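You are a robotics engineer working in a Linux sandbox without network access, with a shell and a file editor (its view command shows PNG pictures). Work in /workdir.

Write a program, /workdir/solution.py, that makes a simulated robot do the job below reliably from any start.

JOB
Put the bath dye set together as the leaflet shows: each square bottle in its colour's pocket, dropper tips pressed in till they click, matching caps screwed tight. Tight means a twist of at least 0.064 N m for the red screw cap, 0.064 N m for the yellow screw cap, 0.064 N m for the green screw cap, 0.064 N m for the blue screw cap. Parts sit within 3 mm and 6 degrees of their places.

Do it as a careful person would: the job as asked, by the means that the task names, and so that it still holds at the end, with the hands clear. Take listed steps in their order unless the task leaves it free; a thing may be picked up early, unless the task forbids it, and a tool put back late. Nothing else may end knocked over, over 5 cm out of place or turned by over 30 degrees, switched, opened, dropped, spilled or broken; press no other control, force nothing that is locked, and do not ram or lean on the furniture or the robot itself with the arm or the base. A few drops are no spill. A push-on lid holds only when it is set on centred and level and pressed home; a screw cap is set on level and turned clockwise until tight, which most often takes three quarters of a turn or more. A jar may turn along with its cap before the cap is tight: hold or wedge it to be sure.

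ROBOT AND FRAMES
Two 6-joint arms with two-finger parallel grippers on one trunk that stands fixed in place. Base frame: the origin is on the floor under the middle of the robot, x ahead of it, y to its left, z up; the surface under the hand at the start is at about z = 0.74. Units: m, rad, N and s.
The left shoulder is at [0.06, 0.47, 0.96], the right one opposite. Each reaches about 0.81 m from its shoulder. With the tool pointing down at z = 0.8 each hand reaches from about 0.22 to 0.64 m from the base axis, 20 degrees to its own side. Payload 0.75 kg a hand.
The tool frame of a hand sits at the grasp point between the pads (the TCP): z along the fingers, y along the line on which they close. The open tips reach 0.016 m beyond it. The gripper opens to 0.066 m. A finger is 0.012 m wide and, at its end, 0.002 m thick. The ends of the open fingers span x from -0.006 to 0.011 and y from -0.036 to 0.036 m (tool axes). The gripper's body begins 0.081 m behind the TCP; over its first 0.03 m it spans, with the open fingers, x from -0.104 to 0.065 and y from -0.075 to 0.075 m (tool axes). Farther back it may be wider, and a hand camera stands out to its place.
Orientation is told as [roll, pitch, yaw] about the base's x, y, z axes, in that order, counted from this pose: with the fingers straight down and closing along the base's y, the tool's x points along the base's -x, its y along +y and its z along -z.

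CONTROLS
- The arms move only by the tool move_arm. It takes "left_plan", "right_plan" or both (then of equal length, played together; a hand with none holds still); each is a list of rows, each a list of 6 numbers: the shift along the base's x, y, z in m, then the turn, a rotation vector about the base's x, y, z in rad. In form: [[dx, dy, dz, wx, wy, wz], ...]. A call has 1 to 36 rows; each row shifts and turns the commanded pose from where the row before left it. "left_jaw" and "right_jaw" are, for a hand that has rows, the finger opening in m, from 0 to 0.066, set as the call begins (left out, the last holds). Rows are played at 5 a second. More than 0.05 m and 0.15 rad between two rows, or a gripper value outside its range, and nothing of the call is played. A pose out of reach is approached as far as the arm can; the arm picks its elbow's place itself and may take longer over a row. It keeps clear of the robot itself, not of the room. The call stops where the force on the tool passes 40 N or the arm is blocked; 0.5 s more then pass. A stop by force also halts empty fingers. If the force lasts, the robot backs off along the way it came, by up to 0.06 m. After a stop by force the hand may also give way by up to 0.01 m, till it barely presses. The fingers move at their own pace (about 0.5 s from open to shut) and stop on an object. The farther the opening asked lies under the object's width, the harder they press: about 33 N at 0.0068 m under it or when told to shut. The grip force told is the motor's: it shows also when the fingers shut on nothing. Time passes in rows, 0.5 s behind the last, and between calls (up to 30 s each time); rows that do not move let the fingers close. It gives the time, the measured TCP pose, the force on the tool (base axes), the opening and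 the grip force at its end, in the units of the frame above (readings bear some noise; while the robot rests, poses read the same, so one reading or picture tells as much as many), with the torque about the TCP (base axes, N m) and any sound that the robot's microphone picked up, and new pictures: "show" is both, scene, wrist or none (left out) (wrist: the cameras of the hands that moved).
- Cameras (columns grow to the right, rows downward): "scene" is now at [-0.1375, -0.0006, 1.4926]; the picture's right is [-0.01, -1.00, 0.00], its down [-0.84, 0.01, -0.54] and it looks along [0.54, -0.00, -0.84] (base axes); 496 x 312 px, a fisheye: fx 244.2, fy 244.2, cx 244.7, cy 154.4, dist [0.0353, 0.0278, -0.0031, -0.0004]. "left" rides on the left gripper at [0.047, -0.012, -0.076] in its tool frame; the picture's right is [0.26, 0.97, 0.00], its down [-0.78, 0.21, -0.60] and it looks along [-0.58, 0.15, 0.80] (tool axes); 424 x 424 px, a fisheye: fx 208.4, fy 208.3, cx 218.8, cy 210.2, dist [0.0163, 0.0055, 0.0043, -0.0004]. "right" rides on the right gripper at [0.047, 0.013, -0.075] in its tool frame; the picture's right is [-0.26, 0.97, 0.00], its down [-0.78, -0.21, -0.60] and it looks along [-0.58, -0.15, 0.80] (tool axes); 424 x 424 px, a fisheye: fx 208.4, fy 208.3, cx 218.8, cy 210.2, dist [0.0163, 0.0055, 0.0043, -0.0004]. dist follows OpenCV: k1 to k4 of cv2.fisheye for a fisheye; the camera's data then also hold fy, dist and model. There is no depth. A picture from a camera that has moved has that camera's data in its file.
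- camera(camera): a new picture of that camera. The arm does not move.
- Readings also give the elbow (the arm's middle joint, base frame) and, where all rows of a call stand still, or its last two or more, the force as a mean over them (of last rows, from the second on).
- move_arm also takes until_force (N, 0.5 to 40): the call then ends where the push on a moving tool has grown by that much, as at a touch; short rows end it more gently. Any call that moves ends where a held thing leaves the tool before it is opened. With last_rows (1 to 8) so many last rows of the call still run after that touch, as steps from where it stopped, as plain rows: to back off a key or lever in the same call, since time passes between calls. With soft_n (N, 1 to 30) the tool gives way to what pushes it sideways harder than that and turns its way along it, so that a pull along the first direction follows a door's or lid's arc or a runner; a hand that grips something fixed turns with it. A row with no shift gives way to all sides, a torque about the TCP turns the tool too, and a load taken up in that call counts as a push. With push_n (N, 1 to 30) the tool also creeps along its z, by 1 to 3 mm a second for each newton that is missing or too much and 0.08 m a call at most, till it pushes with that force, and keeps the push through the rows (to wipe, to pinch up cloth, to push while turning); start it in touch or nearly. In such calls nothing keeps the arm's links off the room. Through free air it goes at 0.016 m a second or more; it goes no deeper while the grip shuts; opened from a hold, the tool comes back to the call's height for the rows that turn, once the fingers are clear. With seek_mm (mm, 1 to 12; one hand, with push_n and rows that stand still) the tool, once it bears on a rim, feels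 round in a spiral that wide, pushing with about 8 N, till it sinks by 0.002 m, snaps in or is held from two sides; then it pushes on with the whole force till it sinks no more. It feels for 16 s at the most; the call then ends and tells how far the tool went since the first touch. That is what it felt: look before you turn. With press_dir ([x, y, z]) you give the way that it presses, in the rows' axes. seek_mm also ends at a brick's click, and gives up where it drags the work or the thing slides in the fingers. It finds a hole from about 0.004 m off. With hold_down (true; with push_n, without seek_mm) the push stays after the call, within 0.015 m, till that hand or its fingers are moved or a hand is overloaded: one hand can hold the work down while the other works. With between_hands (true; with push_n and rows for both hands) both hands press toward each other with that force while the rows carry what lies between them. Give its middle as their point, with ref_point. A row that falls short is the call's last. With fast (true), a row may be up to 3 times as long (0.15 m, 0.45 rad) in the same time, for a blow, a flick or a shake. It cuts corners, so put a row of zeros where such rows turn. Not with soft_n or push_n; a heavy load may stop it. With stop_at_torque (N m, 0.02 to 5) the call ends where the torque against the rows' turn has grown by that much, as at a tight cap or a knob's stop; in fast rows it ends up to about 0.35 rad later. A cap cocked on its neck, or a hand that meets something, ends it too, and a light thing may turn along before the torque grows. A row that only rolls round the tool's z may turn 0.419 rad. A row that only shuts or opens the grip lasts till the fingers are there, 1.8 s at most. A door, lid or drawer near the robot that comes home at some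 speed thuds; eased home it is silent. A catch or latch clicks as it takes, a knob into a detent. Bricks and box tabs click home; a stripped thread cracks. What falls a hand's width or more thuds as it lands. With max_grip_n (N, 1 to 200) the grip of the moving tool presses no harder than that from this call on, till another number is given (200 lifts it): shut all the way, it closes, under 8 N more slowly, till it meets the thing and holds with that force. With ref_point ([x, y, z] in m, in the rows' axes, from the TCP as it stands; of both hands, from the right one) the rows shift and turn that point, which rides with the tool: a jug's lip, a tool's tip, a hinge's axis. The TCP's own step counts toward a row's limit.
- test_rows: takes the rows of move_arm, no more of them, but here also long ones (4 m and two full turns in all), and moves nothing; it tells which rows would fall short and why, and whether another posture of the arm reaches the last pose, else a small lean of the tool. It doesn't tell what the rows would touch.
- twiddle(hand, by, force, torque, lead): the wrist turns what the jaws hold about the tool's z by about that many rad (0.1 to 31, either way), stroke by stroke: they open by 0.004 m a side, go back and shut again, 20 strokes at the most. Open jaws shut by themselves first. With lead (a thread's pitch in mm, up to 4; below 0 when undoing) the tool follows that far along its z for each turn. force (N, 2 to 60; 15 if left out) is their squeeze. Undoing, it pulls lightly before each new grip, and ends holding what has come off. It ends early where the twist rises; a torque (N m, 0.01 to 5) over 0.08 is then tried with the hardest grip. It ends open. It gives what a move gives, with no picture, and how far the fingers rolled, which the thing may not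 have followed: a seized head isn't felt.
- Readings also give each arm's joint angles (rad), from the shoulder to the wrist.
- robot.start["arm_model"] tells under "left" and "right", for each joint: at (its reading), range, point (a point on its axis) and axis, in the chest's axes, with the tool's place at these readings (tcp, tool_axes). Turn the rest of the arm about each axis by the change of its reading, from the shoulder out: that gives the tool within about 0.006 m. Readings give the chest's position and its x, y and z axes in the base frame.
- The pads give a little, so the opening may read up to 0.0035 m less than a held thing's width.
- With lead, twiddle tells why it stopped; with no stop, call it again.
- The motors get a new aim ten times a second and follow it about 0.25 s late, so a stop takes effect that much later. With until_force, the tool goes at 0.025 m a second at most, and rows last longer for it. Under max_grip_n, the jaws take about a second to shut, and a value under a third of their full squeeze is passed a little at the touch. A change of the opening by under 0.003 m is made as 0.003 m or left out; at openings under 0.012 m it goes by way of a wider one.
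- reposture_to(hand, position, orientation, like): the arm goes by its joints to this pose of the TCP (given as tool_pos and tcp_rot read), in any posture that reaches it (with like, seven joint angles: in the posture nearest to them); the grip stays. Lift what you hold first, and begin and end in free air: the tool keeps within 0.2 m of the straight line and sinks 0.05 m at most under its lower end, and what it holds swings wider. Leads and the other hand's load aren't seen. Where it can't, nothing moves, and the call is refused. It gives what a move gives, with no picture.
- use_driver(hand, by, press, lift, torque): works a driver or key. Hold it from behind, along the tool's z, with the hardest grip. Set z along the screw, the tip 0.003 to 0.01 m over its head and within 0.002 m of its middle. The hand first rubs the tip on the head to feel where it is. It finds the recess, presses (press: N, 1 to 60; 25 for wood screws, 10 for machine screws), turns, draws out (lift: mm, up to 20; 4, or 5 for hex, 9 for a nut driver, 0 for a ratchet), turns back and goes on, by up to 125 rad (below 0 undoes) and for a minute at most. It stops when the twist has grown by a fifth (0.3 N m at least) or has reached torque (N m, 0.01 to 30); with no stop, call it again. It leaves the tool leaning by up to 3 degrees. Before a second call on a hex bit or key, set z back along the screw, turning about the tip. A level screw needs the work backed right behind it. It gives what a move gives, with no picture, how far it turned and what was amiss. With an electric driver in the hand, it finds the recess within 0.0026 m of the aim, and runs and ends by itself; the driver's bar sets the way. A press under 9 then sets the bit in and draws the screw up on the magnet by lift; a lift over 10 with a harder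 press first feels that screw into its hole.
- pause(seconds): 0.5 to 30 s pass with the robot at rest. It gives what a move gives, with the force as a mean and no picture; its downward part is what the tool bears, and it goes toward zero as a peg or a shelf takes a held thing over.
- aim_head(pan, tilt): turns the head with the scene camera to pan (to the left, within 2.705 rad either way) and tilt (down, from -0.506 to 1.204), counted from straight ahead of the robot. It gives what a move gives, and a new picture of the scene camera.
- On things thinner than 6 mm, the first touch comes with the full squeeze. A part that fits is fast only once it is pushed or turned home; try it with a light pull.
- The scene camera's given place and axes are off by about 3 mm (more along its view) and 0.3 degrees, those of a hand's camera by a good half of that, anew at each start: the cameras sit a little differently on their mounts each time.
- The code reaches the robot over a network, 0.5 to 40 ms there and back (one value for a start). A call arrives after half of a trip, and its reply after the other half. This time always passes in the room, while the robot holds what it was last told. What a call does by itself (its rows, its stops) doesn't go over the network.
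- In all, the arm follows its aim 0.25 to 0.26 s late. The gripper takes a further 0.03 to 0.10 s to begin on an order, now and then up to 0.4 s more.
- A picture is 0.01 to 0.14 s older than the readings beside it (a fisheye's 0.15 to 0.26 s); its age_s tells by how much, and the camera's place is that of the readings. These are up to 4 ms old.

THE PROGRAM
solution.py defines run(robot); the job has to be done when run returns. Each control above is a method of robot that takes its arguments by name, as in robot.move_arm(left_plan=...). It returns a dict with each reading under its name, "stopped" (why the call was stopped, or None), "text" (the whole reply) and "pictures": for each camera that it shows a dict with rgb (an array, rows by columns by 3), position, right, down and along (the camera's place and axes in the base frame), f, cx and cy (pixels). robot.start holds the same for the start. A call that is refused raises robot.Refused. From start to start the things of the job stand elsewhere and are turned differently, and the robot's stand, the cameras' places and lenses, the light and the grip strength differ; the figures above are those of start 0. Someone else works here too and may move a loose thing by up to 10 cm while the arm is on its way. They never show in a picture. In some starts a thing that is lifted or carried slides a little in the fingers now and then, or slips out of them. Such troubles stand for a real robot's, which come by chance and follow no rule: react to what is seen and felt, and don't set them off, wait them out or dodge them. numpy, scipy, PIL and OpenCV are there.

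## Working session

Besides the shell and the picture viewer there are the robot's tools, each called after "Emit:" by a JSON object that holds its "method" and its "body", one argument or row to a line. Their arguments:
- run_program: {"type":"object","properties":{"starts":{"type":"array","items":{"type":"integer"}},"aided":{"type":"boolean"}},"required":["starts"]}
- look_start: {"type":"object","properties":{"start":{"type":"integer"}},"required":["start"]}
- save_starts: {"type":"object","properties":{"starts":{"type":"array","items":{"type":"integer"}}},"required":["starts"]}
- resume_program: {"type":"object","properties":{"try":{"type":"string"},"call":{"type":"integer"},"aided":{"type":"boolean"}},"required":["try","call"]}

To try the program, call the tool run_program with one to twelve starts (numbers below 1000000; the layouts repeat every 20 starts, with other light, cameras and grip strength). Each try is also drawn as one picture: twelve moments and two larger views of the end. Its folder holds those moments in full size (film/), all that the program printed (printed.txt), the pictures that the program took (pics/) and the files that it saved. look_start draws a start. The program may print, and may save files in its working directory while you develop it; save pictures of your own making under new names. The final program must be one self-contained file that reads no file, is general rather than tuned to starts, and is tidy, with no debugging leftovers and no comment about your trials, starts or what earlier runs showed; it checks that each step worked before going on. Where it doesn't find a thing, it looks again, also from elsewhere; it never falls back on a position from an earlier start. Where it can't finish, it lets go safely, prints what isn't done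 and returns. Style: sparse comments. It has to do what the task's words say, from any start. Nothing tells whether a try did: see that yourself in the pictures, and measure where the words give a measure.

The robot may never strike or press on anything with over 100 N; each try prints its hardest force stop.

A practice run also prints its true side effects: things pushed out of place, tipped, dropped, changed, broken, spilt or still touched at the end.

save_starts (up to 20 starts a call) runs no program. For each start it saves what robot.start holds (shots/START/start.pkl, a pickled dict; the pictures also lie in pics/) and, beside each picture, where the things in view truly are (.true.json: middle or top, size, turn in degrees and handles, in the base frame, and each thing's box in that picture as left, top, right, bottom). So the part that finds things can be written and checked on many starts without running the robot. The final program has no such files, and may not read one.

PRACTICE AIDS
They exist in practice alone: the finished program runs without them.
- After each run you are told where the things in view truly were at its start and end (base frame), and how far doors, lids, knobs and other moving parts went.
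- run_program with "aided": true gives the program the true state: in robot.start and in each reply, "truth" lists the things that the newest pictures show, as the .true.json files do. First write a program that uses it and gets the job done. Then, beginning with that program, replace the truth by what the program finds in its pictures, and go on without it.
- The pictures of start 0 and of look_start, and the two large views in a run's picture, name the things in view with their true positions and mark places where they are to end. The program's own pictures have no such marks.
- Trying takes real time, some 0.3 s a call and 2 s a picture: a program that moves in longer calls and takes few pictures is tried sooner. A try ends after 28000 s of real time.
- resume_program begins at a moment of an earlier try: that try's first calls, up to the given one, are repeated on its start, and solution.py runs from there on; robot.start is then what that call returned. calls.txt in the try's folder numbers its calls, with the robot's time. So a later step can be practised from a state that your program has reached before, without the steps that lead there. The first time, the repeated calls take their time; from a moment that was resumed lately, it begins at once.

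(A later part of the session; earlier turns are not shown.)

```bash
cd /workdir; cat src/d_arm.py src/e_room.py
```

```text
JOINTS = [0, 1, 3, 4, 5, 6]
FINE = [1, 3, 4, 5]
STIFFNESS = np.array([100.0, 320.0, 300.0, 20.0, 85.0, 12.0])
STRAIGHTEST, STRAIGHTEST_WRIST = 0.42, 0.3
OPEN = 0.066
STILL = [0.0] * 6


class Setback(Exception):
    """A step did not go as planned; it may be tried again."""


class Unfinished(Exception):
    """The job can't be carried on."""


def hand(point, yaw=0.0):
    """The tool at point with its fingers straight down."""
    return Pose(point, yawed(yaw) @ DOWNWARD)


def plumb(pose):
    """The tool in the same place with its fingers turned straight down."""
    return pose.moved((0, 0, 0), unit(np.cross(UP, pose.R[:, 2])) * tilt_of(pose.R @ DOWNWARD))


class Chain:
    """Kinematics of one arm, from the robot's arm model."""

    def __init__(self, model, chest):
        self.rest = np.array(model["at"])[JOINTS]
        self.limits = np.array(model["range"])[JOINTS]
        self.points = chest(np.array(model["point"])[JOINTS])
        self.axes = unit(np.array(model["axis"])[JOINTS] @ chest.R.T)
        self.tool = chest @ Pose(model["tcp"], squared_up(np.array(model["tool_axes"]).T))
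        self.shoulder = self.points[1]

    def solve(self, q):
        link, axes, points = Pose((0, 0, 0)), [], []
        for axis, point, angle in zip(self.axes, self.points, q - self.rest):
            axes.append(link.R @ axis)
            points.append(link(point))
            R = turn(axis * angle)
            link = link @ Pose(point - R @ point, R)
        tool = link @ self.tool
        return tool, np.vstack([np.cross(axes, tool.p - np.array(points)).T, np.array(axes).T])

    def forward(self, q):
        return self.solve(q)[0]

    def inverse(self, pose, q):
        q = np.array(q, float)
        for _ in range(25):
            tool, J = self.solve(q)
            miss = tool.to(pose)
            if np.abs(miss).max() < 1e-6:
                break
            step = np.linalg.solve(J.T @ J + 1e-7 * np.eye(6), J.T @ miss)
            q += step * min(1.0, 0.25 / np.abs(step).max())
            q[2] = max(q[2], 0.26)
        return q


class Arm:
    """One arm, commanded in true poses: it allows for the joints' offsets and for their friction.

    A moving joint rests at aim + sag - play * direction; sag and play are learnt from each free move.
    """

    def __init__(self, robot, side):
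        self.robot, self.side = robot, side
        self.sign = 1 if side == "left" else -1
        start = robot.start
        chest = Pose(start["chest position"], squared_up(np.array(start["chest axes"]).T))
        self.chain = Chain(start["arm_model"][side], chest)
        self.offsets, self.matched = np.zeros(6), False
        self.slack = np.column_stack([[0, 0.023, 0.007, 0, -0.001, 0], [0.003, 0.018, 0.007, 0.0035, 0.004, 0.003]])
        self.slack_cov = np.array([np.diag([(0.4 * play) ** 2, (0.25 * play) ** 2]) for play in self.slack[:, 1]])
        self.heard = ""
        self.take(start)
        self.aim, self.aim_q, self.in_step = self.read_pose, self.q.copy(), False
        self.mount = self.read_pose.inv() @ View(start["pictures"][side]).cam
        self.load = self.held = self.width = None

    def take(self, reply):
        self.reply = reply
        R = Rotation.from_euler("xyz", reply[self.side + "_tcp_rot"]).as_matrix() @ DOWNWARD
        self.read_pose = Pose(reply[self.side + "_tool_pos"], R)
        self.q = self.chain.inverse(self.read_pose, np.array(reply[self.side + "_joint angles"])[JOINTS])
        self.gap = reply[self.side + "_finger_gap"]
        self.push, self.twist = reply[self.side + "_force"][2], reply[self.side + "_moment"][2]
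        self.heard += reply.get("text", "").partition("heard:")[2].partition("\n")[0]

    @property
    def pose(self):
        return self.chain.forward(self.q + self.offsets)

    @property
    def windup(self):
        """The clockwise twist that the wrist exerts, by how far it trails its aim: steadier than the reading, but with an offset."""
        return STIFFNESS[5] * self.sign * (self.q[5] - self.aim_q[5])

    def empty(self):
        return self.gap < 0.002

    def grips(self):
        return self.width - 0.0035 < self.gap < self.width + 0.0015

    def check_hold(self):
        """Makes sure of the load. One that has slid on to its narrower part is reckoned with there from now on."""
        if self.empty():
            raise Setback(f"the {self.load.name} has slipped out")
        if not self.grips():
            slide = max(0.002, self.load.waist - self.held.inv()(FINGER_END * UP)[2])
            self.held, self.width = self.held @ Pose(-slide * UP), self.gap + 0.001
            raise Setback(f"the {self.load.name} has slid in the fingers")

    def joints_for(self, pose, near):
        return self.chain.inverse(pose, near + self.offsets) - self.offsets

    def posture(self, pose):
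        """The joint angles for pose, or None where it is out of reach."""
        x, y, _ = pose.p - self.chain.shoulder
        q = np.array([-self.sign * np.arctan2(y, x), 0.5, 1.3, 0.0, 1.35, 0.0])
        q[5] = -self.sign * turn_of(self.chain.forward(q).R.T @ pose.R)[2]
        q = self.joints_for(pose, q)
        q[5] = wrap(q[5])
        low, high = self.chain.limits.T
        fits = q[2] > STRAIGHTEST and q[4] > STRAIGHTEST_WRIST and (q > low + 0.08).all() and (q < high - 0.08).all()
        return q if fits and norm(self.chain.forward(q + self.offsets).to(pose)) < 1e-4 else None

    def askew(self, pose):
        """Whether the forearm has to roll far for pose: on a straight way there the wrist could come to lock."""
        q = self.posture(pose)
        return q is None or abs(q[3]) > 0.7

    def outward(self, point):
        return unit((point - self.chain.shoulder) * [1, 1, 0])

    def distance(self, point):
        return norm((point - self.chain.shoulder)[:2])

    def drawn_in(self, pose):
        """The pose, brought toward the shoulder as far as is needed to reach it."""
        for back in np.arange(0, 0.1, 0.004):
            if self.posture(pose.moved(-back * self.outward(pose.p))) is not None:
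                return pose.moved(-back * self.outward(pose.p))
        return pose

    def admits(self, goal):
        """Whether the robot's own body leaves room for the tool at goal, and a little lower."""
        aims, q = [self.aim], self.q
        for pose in self.route([goal.raised(0.1), goal.raised(-0.006)], 0.05)[::-1][::2][::-1]:
            q = self.joints_for(pose, q)
            aims.append(self.chain.forward(q))
        rows = [a.to(b).tolist() for a, b in zip(aims, aims[1:])]
        return "body" not in self.robot.test_rows(**{self.side + "_plan": rows})["text"]

    def learn(self, before, direction):
        travel = np.abs(self.q - before).max()
        for j in range(6):
            self.slack_cov[j, 0, 0] += 0.001 ** 2 + (0.03 * travel) ** 2
            if direction[j]:
                h = np.array([1.0, -direction[j]])
                spread = self.slack_cov[j] @ h
                gain = spread / (h @ spread + 0.0015 ** 2 + (0.03 * travel) ** 2)
                self.slack[j] += gain * (self.q[j] - self.aim_q[j] - h @ self.slack[j])
                self.slack_cov[j] -= np.outer(gain, spread)

    def send(self, aims, jaw=None, still=0, **options):
        """Plays the joint aims as rows, split where they are too long for one."""
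        rows = []
        for q in aims:
            aim = self.chain.forward(q)
            step = self.aim.to(aim)
            count = int(max(norm(step[:3]) / 0.048, norm(step[3:]) / 0.145)) + 1
            rows += [(step / count).tolist()] * count
            self.aim, self.aim_q = aim, q
        rows = (rows + [STILL] * still) or [STILL]
        if jaw is not None:
            options[self.side + "_jaw"] = float(np.clip(jaw, 0, OPEN))
        for i in range(0, len(rows), 36):
            self.take(self.robot.move_arm(**{self.side + "_plan": rows[i:i + 36]}, **options))
            if self.reply["stopped"] or "out of reach" in self.reply["text"]:
                self.aim, self.aim_q, self.in_step = self.read_pose, self.q.copy(), False
                raise Setback(f"the {self.side} arm was stopped: {self.reply['stopped'] or 'it cannot get there'}")

    def reposture(self, pose):
        """Goes to pose by the joints, after which the commanded pose is known exactly."""
        q = self.posture(pose)
        aim = self.chain.forward(q)
        angles = Rotation.from_matrix(aim.R @ DOWNWARD).as_euler("xyz")
        self.take(self.robot.reposture_to(hand=self.side, position=aim.p.tolist(), orientation=angles.tolist(),
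                                          like=np.insert(q, 2, 0).tolist()))
        self.aim, self.aim_q, self.in_step = aim, q, True

    def follow(self, poses, **options):
        """Goes through the poses in free air."""
        sag, play = self.slack.T
        q, aim, aims, direction = self.q, self.aim_q, [], np.zeros(6)
        for pose in poses:
            goal = self.joints_for(pose, q)
            moving = np.abs(goal - q) > 0.0006
            direction = np.where(moving, np.sign(goal - q), direction)
            taut = np.where(moving, q - sag + play * direction, aim)
            if not aims and np.abs(taut - aim).max() > 0.01 and np.abs(goal - q).max() > 0.01:
                aims.append(taut)
            aim = np.where(moving, goal - sag + play * direction, aim)
            q = np.where(moving, goal, q)
            aims.append(aim)
        before = self.q
        self.send(aims, **options)
        self.learn(before, direction)

    def bear(self, poses, push=0.0, **options):
        """Goes through the poses in touch with something: yielding to it, or pushing down with that many newtons."""
        q, aims, lead = self.q, [], np.sign(push) * self.slack[:, 1] * np.eye(6)[1] - self.slack[:, 0]
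        for pose in poses:
            q = self.joints_for(pose, q)
            aims.append(q + lead - push * self.chain.solve(q)[1][2] / STIFFNESS)
        self.send(aims, **options)

    def route(self, goals, step=0.03):
        """Poses along straight lines through the goals; the wrist rolls the way that its range allows."""
        poses, here, start = [], self.pose, self.q
        for goal in goals:
            end = self.posture(goal)
            way = here.to(goal)
            long_way = end is not None and abs(end[5] - start[5]) > 1.5
            count = int(max(norm(way[:3]) / step, (abs(end[5] - start[5]) if long_way else norm(way[3:])) / 0.13)) + 1
            for t in np.arange(1, count + 1) / count:
                pose = here.moved(way[:3] * t, way[3:] * t)
                poses.append(Pose(pose.p, self.chain.forward(start + t * (end - start) + self.offsets).R) if long_way else pose)
            here, start = goal, start if end is None else end
        return poses

    def move(self, *goals, step=0.03, **options):
        self.follow(self.route(goals, step), **options)

    def settle(self, goal, within=0.0006, tries=6):
        for _ in range(tries):
            miss = self.pose.to(goal)
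            if norm(miss[:2]) < within and abs(miss[2]) < 2 * within and norm(miss[3:]) < 0.012:
                return
            self.move(goal, step=0.006)

    def drag(self, goal):
        """Goes to goal against a steady resistance, aiming beyond it by what the joints give way."""
        lead, slack = np.zeros(3), self.slack.copy()
        for attempt in range(6):
            miss = (goal.p - self.pose.p) * [1, 1, 0]
            if norm(miss) < 0.002:
                return
            lead += 0.8 * miss * min(1.0, 0.008 / norm(miss)) * (attempt > 0)
            self.move(goal.moved(lead), step=0.005)
            self.slack = slack.copy()

    def lower(self, goal, force):
        """Sinks toward goal till it is there or bears on something with that force; gives the height that is left.

        The shoulder does the sinking, while the wrist, which has little friction, keeps the lowest point on its line.
        """
        foot, (sag, play) = self.held(self.load.bottom * UP) if self.load else PAD * UP, self.slack.T
        aim, free, left = self.q - sag, 2.0, np.inf
        shoulder = max(self.aim_q[1], aim[1] + play[1])
        for step in [0.001] + [0.003] * 20:
            tool, J = self.chain.solve(self.q + self.offsets)
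            miss = goal(foot) - tool(foot)
            sunk, left = left + miss[2], -miss[2]
            if left < 0.001 or (sunk < 1 and self.push > free + force + (8.0 if sunk > 0.0015 else 0.0)):
                break
            if 0.002 < sunk < 1:
                free = min(self.push, 5.0)
            rates = np.vstack([J[:3] + np.cross(J[3:].T, tool.R @ foot).T, J[5]])[:, FINE]
            change = np.zeros(6)
            change[FINE] = np.linalg.solve(rates, [*miss[:2], -min(left, step), tool.to(goal)[5]])
            shoulder += change[1]
            wrist = self.q + change - sag + play * np.clip(change / 0.001, -1, 1)
            self.send([np.r_[aim[0], shoulder, aim[2], wrist[3:]]])
        return left

    def relax(self):
        """Eases the push off the tool and leaves it where it is."""
        self.send(np.linspace(self.aim_q, self.q - self.slack[:, 0], 4)[1:])

    def shut(self, force=200):
        self.send([], jaw=0, still=4 if force > 50 else 7, max_grip_n=force)

    def open(self, width):
        self.send([], jaw=width, still=2)

    def look(self):
        self.take(self.robot.pause(seconds=0.5))
        view = View(self.robot.camera(camera=self.side)["pictures"][self.side])
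        view.q, view.gap, view.tool = self.q, self.gap, self.pose
        view.cam = view.tool @ self.mount
        view.free = past_fingers(view)
        return view

    def fit_mount(self, views):
        """Refines the camera's place on the gripper from the open fingers, which stay dark in all the views."""
        view = View({**self.robot.start["pictures"][self.side], "rgb": np.max([v.rgb for v in views], 0)})
        view.cam, edges = self.mount, finger_edges(views[0].gap)
        shifts = box(*[(-0.007, 0.007)] * 3, 0.0008)
        start = Pose(shifts[np.argmax(agreement(view, edges, Pose((0, 0, 0)), shifts))])
        fit = fit_edges(view, lambda _: edges, Pose((0, 0, 0)), information([0.003] * 3 + [0.002] * 3), (3, 2, 2), start=start)
        if fit.share > 0.6:
            self.mount = fit.pose.inv() @ self.mount

    def calibrate(self, sightings, stand):
        """The joint offsets that make all sightings of the level stand agree, its pose then, and the misfit."""
        spread = np.array([0.015, 0.015, 0.015, 0.06, 0.06, 0.06, 0.004, 0.004, 0.001, 0.012])
        whiten = [np.linalg.cholesky(loosened(info, [3e-4] * 3 + [4e-3] * 3)).T for _, _, info in sightings]

        def miss(x):
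            place = stand.moved(x[6:9], x[9] * UP).inv()
            gaps = [place @ self.chain.forward(q + x[:6]) @ self.mount @ seen for q, seen, _ in sightings]
            return np.concatenate([x / spread] + [w @ np.r_[d.p, turn_of(d.R)] for w, d in zip(whiten, gaps)])

        x = np.zeros(10)
        for _ in range(4):
            r = miss(x)
            J = np.column_stack([(miss(x + 1e-6 * e) - r) / 1e-6 for e in np.eye(10)])
            x -= np.linalg.lstsq(J, r, rcond=None)[0]
        return x[:6], stand.moved(x[6:9], x[9] * UP), float(np.abs(miss(x)).max())


GRIPPER_BODY = np.vstack([box((-0.025, 0.03), (-0.075, 0.075), (-0.1, -0.076)), box((-0.118, -0.04), (-0.025, 0.025), (-0.137, -0.095)),
                          box((0.03, 0.066), (-0.025, 0.025), (-0.092, -0.072)), box((-0.04, 0.04), (-0.04, 0.04), (-0.215, -0.1), 0.03)])


def gripper_points(gap):
    return np.vstack([GRIPPER_BODY, finger_sections(gap, 1).reshape(-1, 3), finger_sections(gap, -1).reshape(-1, 3)])


class Leaflet:
    """The standing leaflet. Its frame lies at the right end of its foot, x toward its back and y along it."""
    width, height, lean = 0.42, 0.265, 0.555

    def __init__(self, view, stand):
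        shifts = level_grid((0.45, 0.25, TABLE), (0.25, 0.4), 0.004).reshape(-1, 3)
        score = rate(view, self, Pose((0.45, 0.25, TABLE)), shifts - (0.45, 0.25, TABLE))
        if score.max() > 0.52:
            self.pose = fit_edges(view, self.edges, Pose(shifts[np.argmax(score)]), information([0.005, 0.005, 1e-4, 1e-3, 1e-3, 0.05]), (2, 1.5)).pose
        else:
            self.pose = Pose((stand.p[0] - 0.04, stand.p[1] + 0.14, TABLE))

    def face(self, y, z):
        return np.stack(np.broadcast_arrays(self.lean * np.array(z), y, z), -1)

    def edges(self, _):
        foot, ridge = self.face((0, 0.2), 0), self.face((0, 0.2), self.height)
        return joined([line(*foot, (-1, 0, 0), 0, spacing=0.008), line(*ridge, UP, 0, spacing=0.008),
                       line(foot[0], ridge[0], (0, -1, 0), 0, spacing=0.008), line(foot[0], (0.19, 0, 0), (0, -1, 0), 0, spacing=0.006)])

    def patches(self, _):
        return {"white": self.face(0.008, np.linspace(0.01, 0.25, 7)), "dim": self.face(np.linspace(0.03, 0.12, 7), 0.06),
                "red": np.array([(-0.012, y, 0) for y in (-0.01, 0.01, 0.03, 0.05)])}

    def clearance(self, points):
        x, y, z = self.pose.inv()(points).T
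        face = (self.lean * z - x) / np.hypot(1, self.lean)
        return np.max([face, x - 0.2, -y, y - self.width, z - self.height], 0).min()


def part_clearance(part, pose, points):
    x, y, z = pose.inv()(points).T
    return np.max([np.hypot(x, y) - part.radius, z - part.top, part.bottom - z], 0)


def stand_clearance(stand, points):
    x, y, z = stand.inv()(points).T
    return np.max([np.abs(x) - 0.13, np.abs(y) - 0.042, z], 0)


def bare_table(view, grid):
    """Which points of a raster on the table show its red top, or can't be seen."""
    return (view.sample(grid, view.likeness["red"]) > 0.5) | (view.sample(grid, view.free) < 0.5)
```

```bash
cd /workdir; cat src/f_workplace.py
```

```text
CRUISE = 0.9
REACH, ROOM, CLUTTER_HEIGHT = 0.578, 0.01, 0.05
HEAD_AIMS = ((0.15, 0.95), (-0.3, 0.95), (0.55, 0.95), (0.15, 0.7))
STUDY = ((0.15, 0.0), (0.12, 0.5), (0.12, -0.7), (0.095, 0.0), (0.13, 0.25), (0.11, -0.35), (0.14, -0.15))


class Workplace:
    """The arms, and what they know of the things round them."""

    def __init__(self, robot):
        self.robot = robot
        self.arms = [Arm(robot, "left"), Arm(robot, "right")]
        self.parts = [sort(colour) for sort in (Bottle, Tip, Cap) for colour in COLOURS]
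        self.fitted, self.tight, self.off_centre, self.head_shift = [], [], np.zeros((4, 3)), np.zeros(3)
        self.head = self.scene = self.stand = self.first_stand = self.stand_home = self.leaflet = None
        self.setbacks, self.righting = 0, []

    def socket(self, part, height, yaw=0.0):
        return self.stand @ Pose(pocket_centre(part.pocket) + self.off_centre[part.pocket] + height * UP, yawed(yaw))

    def nearest(self, point):
        return min(self.arms, key=lambda arm: arm.distance(point))

    def beyond_reach(self, point):
        return self.nearest(point).distance(point) - REACH

    def standing(self):
        """The parts whose places are known, with their poses."""
        loads = [arm.load for arm in self.arms]
        return [(part, self.socket(part, part.seat) if part in self.fitted else part.pose)
                for part in self.parts if part not in loads and (part in self.fitted or part.pose)]

    def clearance(self, arm, poses, gap, target=None):
        """The least room between the gripper, at any of the poses, and the things round it, but for the target."""
        points = np.vstack([pose(gripper_points(gap)) for pose in poses])
        room = [self.leaflet.clearance(points)] if self.leaflet else [1.0]
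        if arm.load and self.leaflet:
            room.append(self.leaflet.clearance(np.vstack([(pose @ arm.held)(arm.load.hull) for pose in poses])))
        low = points[points[:, 2] < 0.87]
        if len(low) and self.stand:
            room.append(stand_clearance(self.stand, low).min() + 0.004)
            room += [part_clearance(part, pose, low).min() + 0.004 for part, pose in self.standing()
                     if target is None or norm((pose.p - target)[:2]) > 0.012]
            body = np.vstack([pose(GRIPPER_BODY) for pose in poses])
            clutter = self.scene.sample(np.c_[body[:, :2], np.full(len(body), TABLE)], self.scene.clutter)
            room.append((body[:, 2] - TABLE - CLUTTER_HEIGHT * clutter).min())
        return min(room)

    def roomiest(self, arm, choices, gap, target=None, leeway=0.007):
        """Of several choices, each a list of poses, the first that is in reach and has room enough, else the roomiest.

        After repeated setbacks a later one is taken, so as not to fail the same way again.
        """
        best, most, skip = None, 0.0, self.setbacks // 2
        for poses in choices:
            if any(arm.posture(pose) is None for pose in poses):
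                continue
            room, last = self.clearance(arm, poses, gap, target), poses[-1]
            near_body = any(point[0] < 0.3 or arm.distance(point) < 0.22 for point in (last.p, last(-0.2 * UP)))
            if room > most and (not near_body or arm.admits(last.moved((-leeway, 0, 0)))):
                best, most, skip = poses, min(room, ROOM), skip - (room > ROOM)
                if skip < 0:
                    break
        return best

    def travel(self, arm, goal, jaw=None):
        """Rises, crosses over to the goal by the roomiest way, and comes down to it."""
        here, gap, best = arm.pose, max(arm.gap, jaw or 0), (-1.0, None)
        way = here.to(goal)
        if norm(way[:2]) < 0.06 and norm(way[3:]) < 0.25 and not arm.load and here.p[2] > goal.p[2] - 0.01:
            return arm.move(goal, jaw=jaw)
        low = CRUISE + (0.028 if arm.load else 0.0)
        for height, back in ((low, 0), (low, 0.01), (CRUISE + 0.05, 0), (CRUISE + 0.05, 0.06)):
            ends = [arm.drawn_in(pose.raised(max(0, height - pose.p[2]))) for pose in (here, goal)]
            turns = [arm.drawn_in(plumb(end)) if arm.askew(end) else end for end in ends]
            drawn_back = [Pose(np.r_[min(here.p[0], goal.p[0]) - back, end.p[1:]], end.R) for end in turns if back]
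            route = arm.route(list(dict.fromkeys([ends[0], turns[0], *drawn_back, turns[1], ends[1]])))
            room = self.clearance(arm, [pose for pose in route if pose.p[2] > CRUISE - 0.01], gap)
            if room > best[0] + 0.002:
                best = (room, route)
            if room > 0.01:
                break
        arm.follow(best[1], jaw=jaw)
        if arm.load:
            arm.check_hold()
        if norm(best[1][-1].to(goal)) > 0.001:
            arm.move(goal)

    def park(self, arm):
        rest = hand((0.22, 0.4 * arm.sign, 0.98))
        if not arm.in_step:
            if arm.pose.p[2] < 0.95:
                arm.move(arm.drawn_in(arm.pose.raised(0.95 - arm.pose.p[2])))
            arm.reposture(rest)
        elif norm(arm.pose.to(rest)) > 0.05:
            self.travel(arm, rest)

    def make_way(self, arm):
        for other in self.arms:
            if other is not arm:
                self.park(other)

    def survey_scene(self):
        """Finds the stand and the leaflet with the head's camera; tells whether the stand has moved."""
        for arm in self.arms:
            self.park(arm)
        for aim in HEAD_AIMS:
            if aim != self.head:
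                self.robot.aim_head(pan=aim[0], tilt=aim[1])
                self.robot.pause(seconds=0.5)
                self.head = aim
            view = View(self.robot.camera(camera="scene")["pictures"]["scene"])
            view.cam = view.cam.moved(self.head_shift)
            stand = find_stand(view, self.fitted)
            if stand:
                moved = not self.scene or norm(stand.to(self.scene.stand) * [1, 1, 1, 0, 0, 0.1]) > 0.004
                self.scene, view.stand, self.stand = view, stand, stand
                self.leaflet = self.leaflet or Leaflet(view, stand)
                return moved
        raise Setback("the stand is nowhere to be seen")

    def viewpoint(self, arm, target, distance, yaw):
        """A pose from which the camera sees target beyond the fingertips; the tool leans as far as it must to get there."""
        axis = np.cross(arm.outward(target), UP)
        choices = []
        for lean in np.arange(0, 0.8, 0.1):
            for spin in (0, -0.3, 0.3, -0.6):
                R = turn(lean * axis) @ yawed(yaw + spin) @ DOWNWARD
                pose = Pose(target - R @ [0.032, 0, distance], R)
                choices.append([pose, pose.moved(0.005 * arm.outward(target))])
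        best = self.roomiest(arm, choices, OPEN)
        return best and best[0]

    def calibrate(self, arm):
        """Looks at the stand from several sides to learn the arm's true poses; gives the stand's, if that came out well."""
        self.make_way(arm)
        stand, views, sightings = self.scene.stand, [], []
        facing = wrap(yaw_of(stand.R) + np.pi / 2, np.pi)
        for distance, yaw in STUDY:
            pose = self.viewpoint(arm, stand.p, distance, facing + yaw * arm.sign)
            if not pose:
                continue
            self.travel(arm, pose, jaw=OPEN)
            view, guess = arm.look(), stand
            views.append(view)
            arm.fit_mount(views)
            if not sightings:
                guess = match_stand(view, stand.p, 0.05, yaw_of(stand.R) + np.radians(np.arange(-9, 10, 3)))[1] or stand
            fit = fit_edges(view, stand_edges, guess, information([0.02] * 3 + [0.1] * 3), (10, 8, 6, 4, 3, 2, 2), glare=1.5)
            if fit.share > 0.5 and fit.hits > 120:
                sighting = (view.q, view.cam.inv() @ fit.pose, fit.info)
                offsets, agreed, misfit = arm.calibrate(sightings + [sighting], self.scene.stand)
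                if misfit < 4.5:
                    arm.offsets, stand = offsets, agreed
                    sightings.append(sighting)
            if len(sightings) == 4 or len(views) - len(sightings) > 2:
                break
        return stand if len(sightings) == 4 or len(sightings) == len(views) == 3 else None

    def prepare(self, arm):
        """Matches the arm with its camera and with the head's; that counts only if the stand has kept still meanwhile."""
        if not self.scene:
            self.survey_scene()
            self.first_stand = self.stand
        stand = self.calibrate(arm)
        if not self.survey_scene() and stand:
            shift = (stand.p - self.stand.p) * [0.65, 0.65, 0]
            self.head_shift += shift
            self.scene.cam, self.stand = self.scene.cam.moved(shift), self.stand.moved(shift)
            self.scene.stand, arm.matched = self.stand, True
```

```bash
cd /workdir; sed -n 1,290p src/g_job.py
```

```text
NUDGES = [(0, 0), (0, 0), (0.0015, 0), (-0.0015, 0)]
THREAD, ROLL_STEP = 4 * np.pi, 0.125
TIGHT = 0.11  # N m at the wrist: the 0.064 asked for, the joint's friction and a margin
RASTER, TABLE_THICKNESS, TRAY_TOP = 0.002, 0.04, TABLE + 0.004
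LEANS = ((0,), (0.3, -0.3), (0.5, -0.5))
STEEP_SLANTS, FLAT_SLANTS, ASKEW = (0.8, 0.65, 0.95, 0.55, 1.1), (1.45, 1.25, 1.7, 1.95), 0.52


class Job(Workplace):
    def reaches(self, arm, part):
        place = self.socket(part, 0).p
        return arm.distance(place) < REACH or arm is self.nearest(place)

    def hide_stand(self, view, whole=False, but=None):
        """Masks the parts in the stand, and if asked the stand too."""
        for part in self.fitted:
            if part is not but:
                view.hide(self.stand(part.in_stand() + self.off_centre[part.pocket]))
        if whole:
            for k in range(4):
                view.hide(self.stand(pocket_centre(k) + box((-0.037, 0.037), (-0.05, 0.035), (-0.034, 0), 0.04)))

    def believable(self, part, pose):
        taken = any(norm((pose.p - other.p)[:2]) < 0.018 for _, other in self.standing())
        blank = sum(norm(pose.p - other.p) < 0.012 and abs(tilt_of(pose.R) - tilt_of(other.R)) < 0.3 for other in part.blanks) > 1
        return not taken and not blank and self.beyond_reach(pose.p) < 0.06 and self.leaflet.clearance(pose.p[None]) > 0

    def note(self, view, wanted, centre, half):
        """Enters the places of the loose parts that the view shows, as far as they are needed next."""
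        self.hide_stand(view, whole=True)
        sorts = (Tip, Cap) if isinstance(wanted, Tip) else type(wanted)
        centre, scans = np.r_[centre[:2], TRAY_TOP], {}
        for part in self.parts:
            if isinstance(part, sorts) and not part.pose and part not in self.fitted:
                looks = part.sort if isinstance(part, Tip) else part.name
                scans[looks] = scans.get(looks) or scan(view, part, centre, half)
                part.pose = next((pose for score, pose in scans[looks] if score > part.sure and self.believable(part, pose)), None)
        if not wanted.pose:
            wanted.pose = next((fit.pose for fit in scan_fallen(view, wanted, centre, half) if self.believable(wanted, fit.pose)), None)

    def search(self, part):
        """Looks over the table with the hands' cameras till the part is seen."""
        side = 1 if isinstance(part, Bottle) else -1
        first = part.last_seen if part.last_seen is not None else self.first_stand.p + (-0.07, 0.31 * side, 0)
        spots = sorted(box((0.27, 0.51), (-0.6, 0.6), (0, 0), 0.15)[::2], key=lambda spot: norm((spot - first)[:2]))
        for spot in [first] + spots:
            arm = self.nearest(spot)
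            spot = np.array([max(spot[0], 0.24), spot[1], TABLE + part.top / 2])
            pose = self.viewpoint(arm, spot, 0.17, 0.0)
            if pose:
                self.make_way(arm)
                self.travel(arm, pose, jaw=OPEN)
                self.note(arm.look(), part, spot, 0.18)
                if part.pose:
                    return
        raise Unfinished(f"the {part.name} is nowhere to be seen")

    def sight(self, arm, part, known=None):
        """Refines the part's pose from a new picture; gives what is known of it then."""
        view = arm.look()
        found = scan(view, part, part.spot, 0.018 if known is None else 0.005, part.tilt)
        if found and found[0][0] > (0.38 if known is None else 0.3):
            start = found[0][1]
            if not part.tilt:
                spin = wrap(yaw_of(start.R) - yaw_of(part.pose.R), np.pi / 2) if isinstance(part, Bottle) else 0.0
                start.R = yawed(yaw_of(part.pose.R) + spin)
            fit = fit_part(view, part, start) if known is None else \
                fit_part(view, part, start, part.pose, loosened(known, [0.0008] * 3 + [0.004] * 3))
            rivals = scan_fallen(view, part, part.spot, 0.02) if known is None and fit.share < 0.8 else []
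            if fit.share > 0.3 and all(rival.share < fit.share + 0.12 for rival in rivals):
                part.pose, part.last_seen = fit.pose, fit.pose.p
                return fit.known
        part.lose()
        self.note(view, part, part.last_seen, 0.14)
        raise Setback(f"the {part.name} is not as it was")

    def top_grips(self, part, leans):
        """On the trays, small parts are taken with the gripper's long bracket turned away from the tall things behind."""
        if isinstance(part, Bottle):
            yaws = wrap(yaw_of(part.pose.R), np.pi / 2) + np.pi / 2 * np.array([0, -1, 1, 2])
        elif part.pose.p[0] + 0.055 < self.stand.p[0] and abs(part.pose.p[1]) < 0.1:
            yaws = [0, np.pi, -0.4, 0.4, -1.57, 1.57]
        else:
            yaws = [np.pi, 3.0, 2.8, -3.0, -2.8, 0, 2.4, -2.4, 1.57, -1.57]
        for lean, (x, z, width), yaw in itertools.product(leans, part.grips, yaws):
            pad = hand(part.pose.p, yaw) @ Pose((0, 0, PAD - z), turn([0, lean, 0]))
            grip = pad @ Pose((-x, 0, -PAD))
            grip.width = width
            yield [grip.raised(part.top + FINGER_END + 0.008 - z), grip]

    def side_grips(self, part, pose, holds):
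        for held in holds:
            grip = pose @ held.inv()
            grip.width = part.side_grip[1]
            yield [grip.raised(0.14), grip.raised(0.032), grip]

    def righting_holds(self, arm, part):
        """The ways to hold a fallen part from which the hand can stand it up."""
        return [held for held in part.side_holds(STEEP_SLANTS) if self.resting_place(arm, part, held, 0.0)]

    def choose_grip(self, part):
        """The hand to take the part with, and its poses over it and at it."""
        arms = sorted(self.arms, key=lambda arm: (arm.distance(part.pose.p) > REACH, not self.reaches(arm, part), arm.distance(part.pose.p)))
        if part.tilt:
            self.make_way(None)
            self.righting = [(arm, self.righting_holds(arm, part)) for arm in arms]
            ways = self.righting + [(arm, part.side_holds(FLAT_SLANTS + STEEP_SLANTS)) for arm in arms]
            tiers = [(arm, self.side_grips(part, part.pose, holds), 0.003) for arm, holds in ways]
        else:
            tiers = [(arm, self.top_grips(part, leans), leeway) for arm in arms for leeway in (0.007, 0.0) for leans in LEANS]
        for arm, choices, leeway in tiers:
            self.make_way(arm)
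            choice = self.roomiest(arm, choices, part.berth, part.pose.p, leeway)
            if choice:
                return arm, *choice[-2:]
        part.lose()
        raise Setback(f"the {part.name} can't be got at")

    def pick(self, part):
        arm, hover, grip = self.choose_grip(part)
        if arm.gap > part.berth + 0.003:
            arm.open(part.berth)
        if not part.tilt:
            part.pose = Pose(part.pose.p, yawed(yaw_of(grip.R @ DOWNWARD)))
        wanted, rise = grip.inv() @ part.pose, hover.p[2] - grip.p[2]

        def over(height):
            return part.resting(part.spot + height * UP, yaw_of(part.pose.R), part.tilt) @ wanted.inv()

        above = [[over(rise + 0.025) @ Pose((-shift, 0, 0))] for shift in (0.044, 0.03, 0.015, 0)]
        self.travel(arm, (self.roomiest(arm, above, part.berth) or [hover])[0], jaw=part.berth)
        known = self.sight(arm, part)
        arm.move(over(rise), step=0.015)
        arm.settle(over(rise), 0.0025)
        self.sight(arm, part, known)
        arm.move(over(rise), over(0.008), step=0.008)
        if arm.lower(over(0), 5.0) > 0.004:
            raise Setback(f"the fingers met something over the {part.name}")
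        x, _, z = arm.pose.inv()(part.pose.p)
        arm.width = grip.width
        arm.shut()
        if not arm.grips():
            raise Setback(f"the fingers missed the {part.name}")
        arm.load, arm.held = part, Pose((x, 0, z), wanted.R)
        arm.move(arm.pose.raised(0.025), step=0.008)
        return arm

    def sight_load(self, view, arm):
        """Measures how the load lies in the fingers, and masks it."""
        arm.check_hold()
        part, prior = arm.load, view.tool @ arm.held
        edges = part.edges(prior.inv()(view.cam.p))
        shifts = box((-0.003, 0.003), (-0.001, 0.001), (-0.018, 0.005), 0.0005)
        score = agreement(view, edges, prior, shifts @ prior.R.T) - 8 * np.linalg.norm(shifts * [2, 2, 1], axis=1)
        slid = prior @ Pose(shifts[np.argmax(score)])
        known = information([0.0008, 0.0005, 0.003, 0.004, 0.01, 0.006])
        kept, moved = [fit_edges(view, part.edges, prior, known, (3, 2, 2), 3, start, blur=0.7) for start in (prior, slid)]
        fit = moved if moved.share > kept.share + 0.05 else kept
        if fit.share > 0.5 or fit.share > kept.share + 0.15:
            arm.held = view.tool.inv() @ fit.pose
        view.hide(fit.pose(part.hull))

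    def sight_stand(self, view, doubt):
        """Finds the stand within doubt of where it was; if it isn't there, looks for it from the head."""
        self.hide_stand(view)
        shifts = level_grid((0, 0, 0), (doubt, doubt), 0.001).reshape(-1, 3)
        edges = stand_edges(self.stand.inv()(view.cam.p))
        start = self.stand.moved(shifts[np.argmax(agreement(view, edges[::2], self.stand, shifts))])
        known = information([doubt, doubt, 0.003, 0.012, 0.012, 0.03])
        fit = fit_edges(view, stand_edges, self.stand, known, (5, 4, 3, 2, 2), start=start, glare=1.5)
        if fit.share < 0.5 or fit.hits < 60:
            self.survey_scene()
            raise Setback("the stand is not where it was")
        self.stand = fit.pose

    def sight_socket(self, arm, doubt):
        """Measures the load, the stand and, for a tip or cap, how its bottle sits in the pocket."""
        view, bottle = arm.look(), self.parts[arm.load.pocket]
        self.sight_load(view, arm)
        past_load = view.free.copy()
        self.sight_stand(view, doubt)
        if bottle is not arm.load:
            view.free = past_load
            self.hide_stand(view, but=bottle)
            centred = self.stand @ Pose(pocket_centre(bottle.pocket) + bottle.seat * UP)
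            fit = fit_edges(view, bottle.edges, centred, information([8e-4, 8e-4, 3e-4, 0.003, 0.003, 0.02]), (2, 2, 1.5), floor=3)
            if fit.share > 0.45 and fit.hits > 40:
                self.off_centre[bottle.pocket, :2] = np.clip(centred.inv()(fit.pose.p)[:2], -0.0012, 0.0012)

    def let_go(self, arm, opening):
        arm.relax()
        arm.load = None
        arm.open(opening)

    def table_room(self):
        """A raster over the table, and how far each of its points is from the edge and from all things but the stand."""
        grid = level_grid((0.4, 0.05, TABLE), (0.21, 0.39), RASTER)
        self.hide_stand(self.scene, whole=True)
        past_edge = np.maximum.accumulate(bare_table(self.scene, grid - TABLE_THICKNESS * UP), axis=1)
        bare = cv2.morphologyEx(bare_table(self.scene, grid).astype(np.uint8), cv2.MORPH_CLOSE, np.ones((5, 5), np.uint8))
        room = RASTER * (cv2.distanceTransform(bare & past_edge, cv2.DIST_L2, 5) - 0.5)
        for part, pose in self.standing():
            if part not in self.fitted:
                room = np.minimum(room, np.linalg.norm((grid - pose.p)[..., :2], axis=2) - part.radius - 0.012)
        return grid, room

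    def shared_spots(self):
        """The bare places on the table that both hands reach, and the room at each."""
        grid, room = self.table_room()
        reach = np.max([np.linalg.norm((grid - arm.chain.shoulder)[..., :2], axis=2) for arm in self.arms], 0)
        keep = (reach < REACH - 0.003) & (room > 0.014)
        return grid[keep], room[keep]

    def free_spots(self):
        """The places before the stand where a part can be passed on, the best first."""
        spots, room = self.shared_spots()
        room = np.minimum(room, stand_clearance(self.stand, spots) - 0.006)
        kept = []
        for i in np.argsort(0.03 * (spots[:, 0] + np.abs(spots[:, 1])) - np.minimum(room, 0.04)):
            if room[i] > 0.014 and spots[i, 0] < self.stand.p[0] and all(norm(spots[i] - other) > 0.02 for other in kept):
                kept.append(spots[i])
        return kept

    def resting_place(self, arm, part, held, tilt, serves=None):
        """Where the hand can set down, at that tilt, the part that it holds so; None if nowhere."""
        yaws = HEADINGS[::2] if tilt_of(held.R @ DOWNWARD) > ASKEW else (0, np.pi, -0.4, 0.4)
        places = (part.resting(spot, yaw, tilt) for spot in self.free_spots() for yaw in yaws)
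        if tilt:
            places = (place for place in places if stand_clearance(self.stand, place(part.hull)).min() > 0.006 and serves(place))
        downs = (place @ held.inv() for place in places)
        choice = self.roomiest(arm, ([down.raised(0.12), down.raised(0.035), down] for down in downs), part.opening, part.pose.p)
        return choice and choice[-1] @ held

    def put_down(self, arm, part):
        """Stands the part where either hand can take it; one that is held too flat for that is laid there."""
        def can_be_righted(place):
            return any(self.roomiest(other, self.side_grips(part, place, holds), part.side_berth, part.pose.p) for other, holds in self.righting)

        self.make_way(arm)
        ways = [(0.0, None)] + [(tilt, serves) for serves in (can_be_righted, bool) for tilt in part.rests]
        place = next(filter(None, (self.resting_place(arm, part, arm.held, *way) for way in ways)), None)
        if not place:
            raise Unfinished(f"there is no room to set the {part.name} down")
        part.pose = place
        self.travel(arm, (place @ arm.held.inv()).raised(0.035))
        view = arm.look()
        self.sight_load(view, arm)
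        if bare_table(view, level_grid(part.spot, (0.016, 0.016), 0.002)).mean() < 0.8:
            self.survey_scene()
            raise Setback("something is in the way on the table")
        goal = place @ arm.held.inv()
        arm.move(goal.raised(0.014), step=0.008)
        arm.lower(goal.raised(-0.008), 3.5)
        part.pose = Pose((*(arm.pose @ arm.held).p[:2], place.p[2]), place.R)
        self.let_go(arm, part.berth)
        arm.move(arm.pose.raised(0.04), step=0.012)

    def facing(self, arm, part, held):
        """The turn of the part in the stand that leaves the hand room, if it can be with the fingers in line with the row."""
        now = yaw_of(arm.pose.R @ DOWNWARD) - yaw_of(self.stand.R)
        yaws = np.arange(4) * np.pi / 2 if isinstance(part, Bottle) else np.arange(16) * np.pi / 8
        yaws = sorted(yaws, key=lambda yaw: abs(np.cos(yaw)) + 0.1 * abs(wrap(yaw - now)))
        choices = [[self.socket(part, height, yaw) @ held.inv() for height in (part.clear + 0.006, part.seat)] for yaw in yaws]
        choice = self.roomiest(arm, choices, part.opening - 0.006, self.socket(part, 0).p)
        if not choice:
            raise Unfinished(f"the place of the {part.name} can't be got at")
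        return yaws[choices.index(choice)]

    def place(self, arm, part):
        """Takes the part in the hand to its pocket, or its bottle, and puts it home."""
        def over(height, nudge=(0, 0)):
            return self.socket(part, height, yaw) @ Pose((*nudge, 0)) @ arm.held.inv()

        self.make_way(arm)
        yaw = self.facing(arm, part, arm.held)
        self.travel(arm, arm.drawn_in(over(part.clear + 0.018)))
        self.sight_socket(arm, 0.012)
        arm.move(over(part.clear + 0.008), step=0.008)
        for nudge in NUDGES:
            arm.settle(over(part.entry + 0.009, nudge), 0.0015)
            self.sight_socket(arm, 0.003)
            arm.settle(over(part.entry + 0.008, nudge), 0.002, 2)
            left = arm.lower(over(part.seat - 0.005, nudge), 6.0 if isinstance(part, Bottle) else 3.5) - 0.005
            arm.check_hold()
            if left < 0.0065 and (not isinstance(part, Tip) or self.press(arm)):
                self.fitted.append(part)
                if isinstance(part, Cap):
                    arm.load, part.turned = None, 0.0
```

```bash
cd /workdir; sed -n 290,560p src/g_job.py
```

```text
                    arm.load, part.turned = None, 0.0
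                    return self.tighten(arm, part, arm.held)
                self.let_go(arm, part.opening - 0.005)
                return arm.move(arm.drawn_in(arm.pose.raised(0.04)), step=0.012)
        raise Setback(f"the {part.name} does not go in")

    def press(self, arm):
        """Pushes straight down, harder and harder, till the tip clicks."""
        for force in range(8, 30, 3):
            if "snap" in arm.heard or "click" in arm.heard:
                return True
            arm.bear([arm.pose], force)
        return "snap" in arm.heard or "click" in arm.heard

    def roll_room(self, arm, pose_at, direction, target):
        """How far the wrist can roll from where it is: clockwise for direction 1."""
        angle = 0.0
        while abs(arm.q[5] - arm.sign * direction * (angle + ROLL_STEP)) < 2.95 and \
                self.clearance(arm, [pose_at(direction * (angle + ROLL_STEP))], 0.04, target) > 0.006:
            angle += ROLL_STEP
        return angle

    def screw(self, arm, cap, held):
        """Turns the cap in strokes, with a grip so light that the pads slip soon after it is tight."""
        top, resisted, offsets = self.socket(cap, cap.seat).p, 0.0, []

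        def pose_at(angle):
            sunk = (cap.seat - cap.tight) * min(1.0, (cap.turned + max(angle, 0)) / THREAD)
            return Pose(top - sunk * UP, yawed(yaw - angle)) @ held.inv()

        while cap.turned < 1.5 * THREAD:
            arm.shut(13)
            if not arm.grips():
                raise Setback(f"the fingers missed the {cap.name}")
            yaw, gap, angle = yaw_of((arm.pose @ held).R), arm.gap, 0.0
            room = self.roll_room(arm, pose_at, 1, top)
            while angle < room:
                count = 2 if resisted or cap.turned + angle > THREAD - 1.4 else 6
                angles = [a for a in angle + ROLL_STEP * np.arange(1, count + 1) if a <= room]
                arm.bear([pose_at(a) for a in angles], 1.0 if cap.turned + angle < 1.4 else 0.0)
                angle = angles[-1]
                offsets.append(arm.windup - arm.twist)
                twist = (arm.twist + arm.windup - np.mean(offsets)) / 2
                if twist > TIGHT or arm.gap < gap - 0.0015:
                    resisted += max(twist, TIGHT)
                    break
                resisted = resisted if angle < 0.75 else 0.0
            cap.turned += angle
            self.let_go(arm, 0.04)
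            if resisted > (2.7 if cap.turned > THREAD + 0.25 else 8) * TIGHT:
                return
            yaw, held, arm.width = yaw_of((arm.pose @ held).R), cap.regrip, cap.width
            back = min(self.roll_room(arm, pose_at, -1, top), max(0.75, THREAD + 1.5 - cap.turned))
            if not back:
                break
            arm.bear([pose_at(-a) for a in np.arange(0, back + 0.01, ROLL_STEP)])
            arm.settle(pose_at(-back), 0.001, 3)
            arm.relax()
        raise Setback(f"the {cap.name} does not get tight")

    def sight_cap(self, arm, cap, doubt):
        """How high the cap sits on its bottle over its tight place."""
        view = arm.look()
        self.sight_stand(view, doubt)
        view.free = past_fingers(view)
        home, shifts = self.socket(cap, cap.tight), box((-0.002, 0.002), (-0.002, 0.002), (-0.001, 0.008), 0.001)
        score = rate(view, cap, home, shifts)
        if score.max() < 0.15:
            self.fitted.remove(cap)
            cap.pose, cap.last_seen = None, home.p
            raise Setback(f"the {cap.name} is not on its bottle")
        known = information([5e-4, 5e-4, 0.004, 0.01, 0.01, 0.01])
        fit = fit_edges(view, cap.edges, home, known, (2, 2, 1.5), floor=3, start=home.moved(shifts[np.argmax(score)]))
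        return fit.pose.p[2] - home.p[2]

    def tighten(self, arm, cap, held):
        self.screw(arm, cap, held)
        arm.move(arm.drawn_in(arm.pose.raised(0.05)), step=0.012)
        if self.sight_cap(arm, cap, 0.004) > 0.002 and cap.turned < THREAD:
            raise Setback(f"the {cap.name} has not gone down on its thread")
        self.tight.append(cap)

    def retighten(self, arm, cap):
        """Takes hold again of a cap that is on its bottle but not tight."""
        def over(height):
            return self.socket(cap, height, yaw) @ cap.regrip.inv()

        self.make_way(arm)
        yaw = self.facing(arm, cap, cap.regrip)
        self.travel(arm, arm.drawn_in(over(cap.tight + 0.05)), jaw=0.04)
        height = np.clip(self.sight_cap(arm, cap, 0.012), 0, cap.seat - cap.tight)
        cap.turned = min(cap.turned, THREAD * (1 - height / (cap.seat - cap.tight)))
        arm.move(over(cap.tight + 0.04), over(cap.tight + height + 0.004), step=0.008)
        arm.settle(over(cap.tight + height), 0.001, 4)
        arm.width = cap.width
        self.tighten(arm, cap, cap.regrip)

    def stand_way(self, shifts, leeway):
        """The places on the stand's way over bare table, for the first of the shifts that has one."""
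        grid, room = self.table_room()
        outline = self.stand(rectangle((0, 0, TABLE - STAND_TOP), (0.26, 0.084), 0, trim=0).point)
        for shift, first in ((shift, first) for shift in shifts for first in ([0, 1, 0], [1, 0, 0])):
            swept = np.vstack([outline + step for step in (*np.linspace(0, shift * first, 12), *np.linspace(shift * first, shift, 12))])
            away = stand_clearance(self.stand, swept)
            cols, rows = np.clip(np.round((swept - grid[0, 0])[:, :2] / RASTER).astype(int), 0, np.array(room.shape[::-1]) - 1).T
            if ((away < 0.006) | (room[rows, cols] > np.minimum(leeway, away / 2))).all():
                return [self.stand.p + shift * first, self.stand.p + shift]
        return None

    def at_stand(self, point, yaw, lean):
        """The tool with its fingertips at a point of the stand, turned from square to it and leaning."""
        facing = wrap(yaw_of(self.stand.R) + np.pi / 2, np.pi) + yaw
        return Pose(self.stand(point), yawed(facing) @ turn([0, -lean, 0]) @ DOWNWARD) @ Pose((-0.0034, 0, -FINGER_END))

    def stand_hold(self, way):
        """How to take the stand: by a wall between two empty pockets, or else by a bottle in it."""
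        full = {part.pocket for part in self.fitted}
        holds = [((pocket_centre(k) + pocket_centre(k + 1)) / 2 - 0.014 * UP, 0.0, 0.0275) for k in (1, 0, 2) if not full & {k, k + 1}]
        holds += [(pocket_centre(k) + 0.016 * UP, yaw, 0.034) for k in (1, 2, 0, 3) if k in full for yaw in (-np.pi / 2, np.pi / 2)]
        free = [arm for arm in self.arms if not arm.load]
        for leans in ((0, 0.1, 0.2, 0.3, -0.1, -0.2, -0.3), (0.4, 0.5, 0.6, 0.7, -0.45, -0.6)):
            for (point, yaw, width), lean, arm in itertools.product(holds, leans, free):
                low = self.at_stand(point * [1, 1, 0] + 0.016 * UP, yaw, lean)
                poses = [low.moved((p - self.stand.p) * [1, 1, 0] + 0.006 * arm.outward(p)) for p in (self.stand.p, *way)]
                poses = [pose.raised(0.075 if width > 0.03 else 0.03) for pose in poses] + poses
                if all(arm.posture(pose) is not None for pose in poses) and self.leaflet.clearance(np.vstack([pose(gripper_points(0.047)) for pose in poses])) > 0.006:
                    arm.width = width
                    return arm, (point, yaw, lean), poses[0].p[2] - self.at_stand(point, yaw, lean).p[2]
        raise Unfinished("the stand is out of reach")

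    def slide_stand(self, way):
        """Slides the stand over the table through the given places."""
        arm, hold, rise = self.stand_hold(way)
        self.make_way(arm)
        self.travel(arm, self.at_stand(*hold).raised(rise), jaw=0.047)
        self.sight_stand(arm.look(), 0.012)
        arm.move(self.at_stand(*hold).raised(rise), self.at_stand(*hold).raised(0.025), step=0.008)
        self.sight_stand(arm.look(), 0.004)
        arm.settle(self.at_stand(*hold).raised(0.02), 0.001)
        arm.move(self.at_stand(*hold), step=0.005)
        grip = arm.pose
        arm.shut()
        if not arm.grips():
            raise Setback("the fingers missed the stand")
        self.stand_home = self.stand_home or self.stand
        for place in way:
            arm.drag(grip.moved((place - self.stand.p) * [1, 1, 0] + 0.001 * UP))
        self.stand = self.stand.moved((arm.pose.p - grip.p) * [1, 1, 0])
        self.let_go(arm, 0.045)
        arm.move(arm.pose.raised(rise), step=0.01)
        self.survey_scene()

    def stand_excess(self, shift=0.0):
        """How far the stand's worst pocket would lie out of reach."""
        return max(self.beyond_reach(self.stand(pocket_centre(k)) + shift) for k in range(4))

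    def fetch_stand(self):
        """Slides the stand to the nearest place where its pockets are in reach and parts can be passed on before it."""
        spots, room = self.shared_spots()
        spots = spots[room > 0.016]
        shifts = sorted(box((-0.21, max(0.0, 0.36 - self.stand.p[0])), (-0.1, 0.1), (0, 0), 0.004)[::2], key=lambda s: norm(s * [1, 1.5, 0]))

        def serves(shift, margin, gap):
            before = spots[spots[:, 0] < self.stand.p[0] + shift[0]]
            return self.stand_excess(shift) < -margin and (stand_clearance(self.stand.moved(shift), before) > gap).any()

        for margin, gap, leeway in ((0.02, 0.036, 0.012), (0.011, 0.03, 0.008), (0.002, 0.026, 0.005), (-0.004, 0.023, 0.005)):
            way = self.stand_way((shift for shift in shifts if serves(shift, margin, gap)), leeway)
            if way:
                return self.slide_stand(way)
        raise Unfinished("the stand can't be brought into reach")

    def stand_is_home(self):
        return not self.stand_home or norm(self.stand.p - self.stand_home.p) < 0.04

    def return_stand(self):
        """Slides the stand back to where it stood."""
        self.survey_scene()
        offsets = sorted(box((-0.03, 0), (-0.016, 0.016), (0, 0), 0.005)[::2], key=norm)
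        way = self.stand_way([(self.stand_home.p - self.stand.p) * [1, 1, 0] + offset for offset in offsets], 0.006)
        if not way:
            raise Setback("the stand's old place is not free")
        self.slide_stand(way)

    def advance(self, part):
        if self.stand_excess() > (0.009 if self.fitted or self.stand_home else -0.005):
            return self.fetch_stand()
        if part in self.fitted:
            return self.retighten(self.nearest(self.socket(part, 0).p), part)
        arm = next((arm for arm in self.arms if arm.load is part), None)
        if not arm:
            if not part.pose:
                self.search(part)
            arm = self.pick(part)
        arm.heard = ""
        well_held = norm(turn_of(arm.held.R @ DOWNWARD)) < 0.1 and any(abs(arm.width - grip[2]) < 0.003 for grip in part.grips)
        if well_held and self.reaches(arm, part):
            return self.place(arm, part)
        if not self.free_spots():
            self.survey_scene()
        if not self.free_spots():
            return self.fetch_stand()
        self.put_down(arm, part)

    def recover(self):
        for arm in self.arms:
            if arm.load and arm.empty():
                arm.load.pose, arm.load.last_seen, arm.load = None, arm.pose.p, None
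            if arm.pose.p[2] < CRUISE - 0.01:
                arm.relax()
                if not arm.load:
                    arm.open(min(OPEN, arm.gap + 0.012))
                arm.move(arm.drawn_in(arm.pose.raised(CRUISE - arm.pose.p[2])), step=0.015)
            if not arm.in_step:
                self.park(arm)

    def done(self, part):
        return part in (self.tight if isinstance(part, Cap) else self.fitted)

    def persist(self, step, done, failure, tries):
        troubled, self.setbacks = False, 0
        for _ in range(tries):
            try:
                if troubled:
                    self.recover()
                troubled = False
                if not done():
                    step()
                if done():
                    return
            except (Setback, self.robot.Refused) as setback:
                print(f"Trying again: {setback}.")
                troubled, self.setbacks = True, self.setbacks + 1
        raise Unfinished(failure)

    def assemble(self):
        for arm in self.arms:
            self.persist(lambda: self.prepare(arm), lambda: arm.matched, f"the {arm.side} arm could not be matched with its camera", 5)
        for part in self.parts:
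            self.persist(lambda: self.advance(part), lambda: self.done(part), f"the {part.name} could not be fitted", 12)
        self.persist(self.return_stand, self.stand_is_home, "the stand could not be put back where it stood", 3)

    def withdraw(self):
        """Sets down what a hand still holds and draws both hands back."""
        steps = [self.recover] + [lambda arm=arm: arm.load and self.put_down(arm, arm.load) for arm in self.arms]
        for step in steps + [lambda arm=arm: self.park(arm) for arm in self.arms]:
            try:
                step()
            except (Setback, Unfinished, self.robot.Refused) as trouble:
                print(f"While drawing back: {trouble}.")


def run(robot):
    job = Job(robot)
    try:
        job.assemble()
    except Unfinished as reason:
        print(f"Stopped: {reason}.")
    job.withdraw()
    missing = [part.name for part in job.parts if not job.done(part)]
    print("Not done: " + ", ".join(missing) + "." if missing else "The set is complete.")
```

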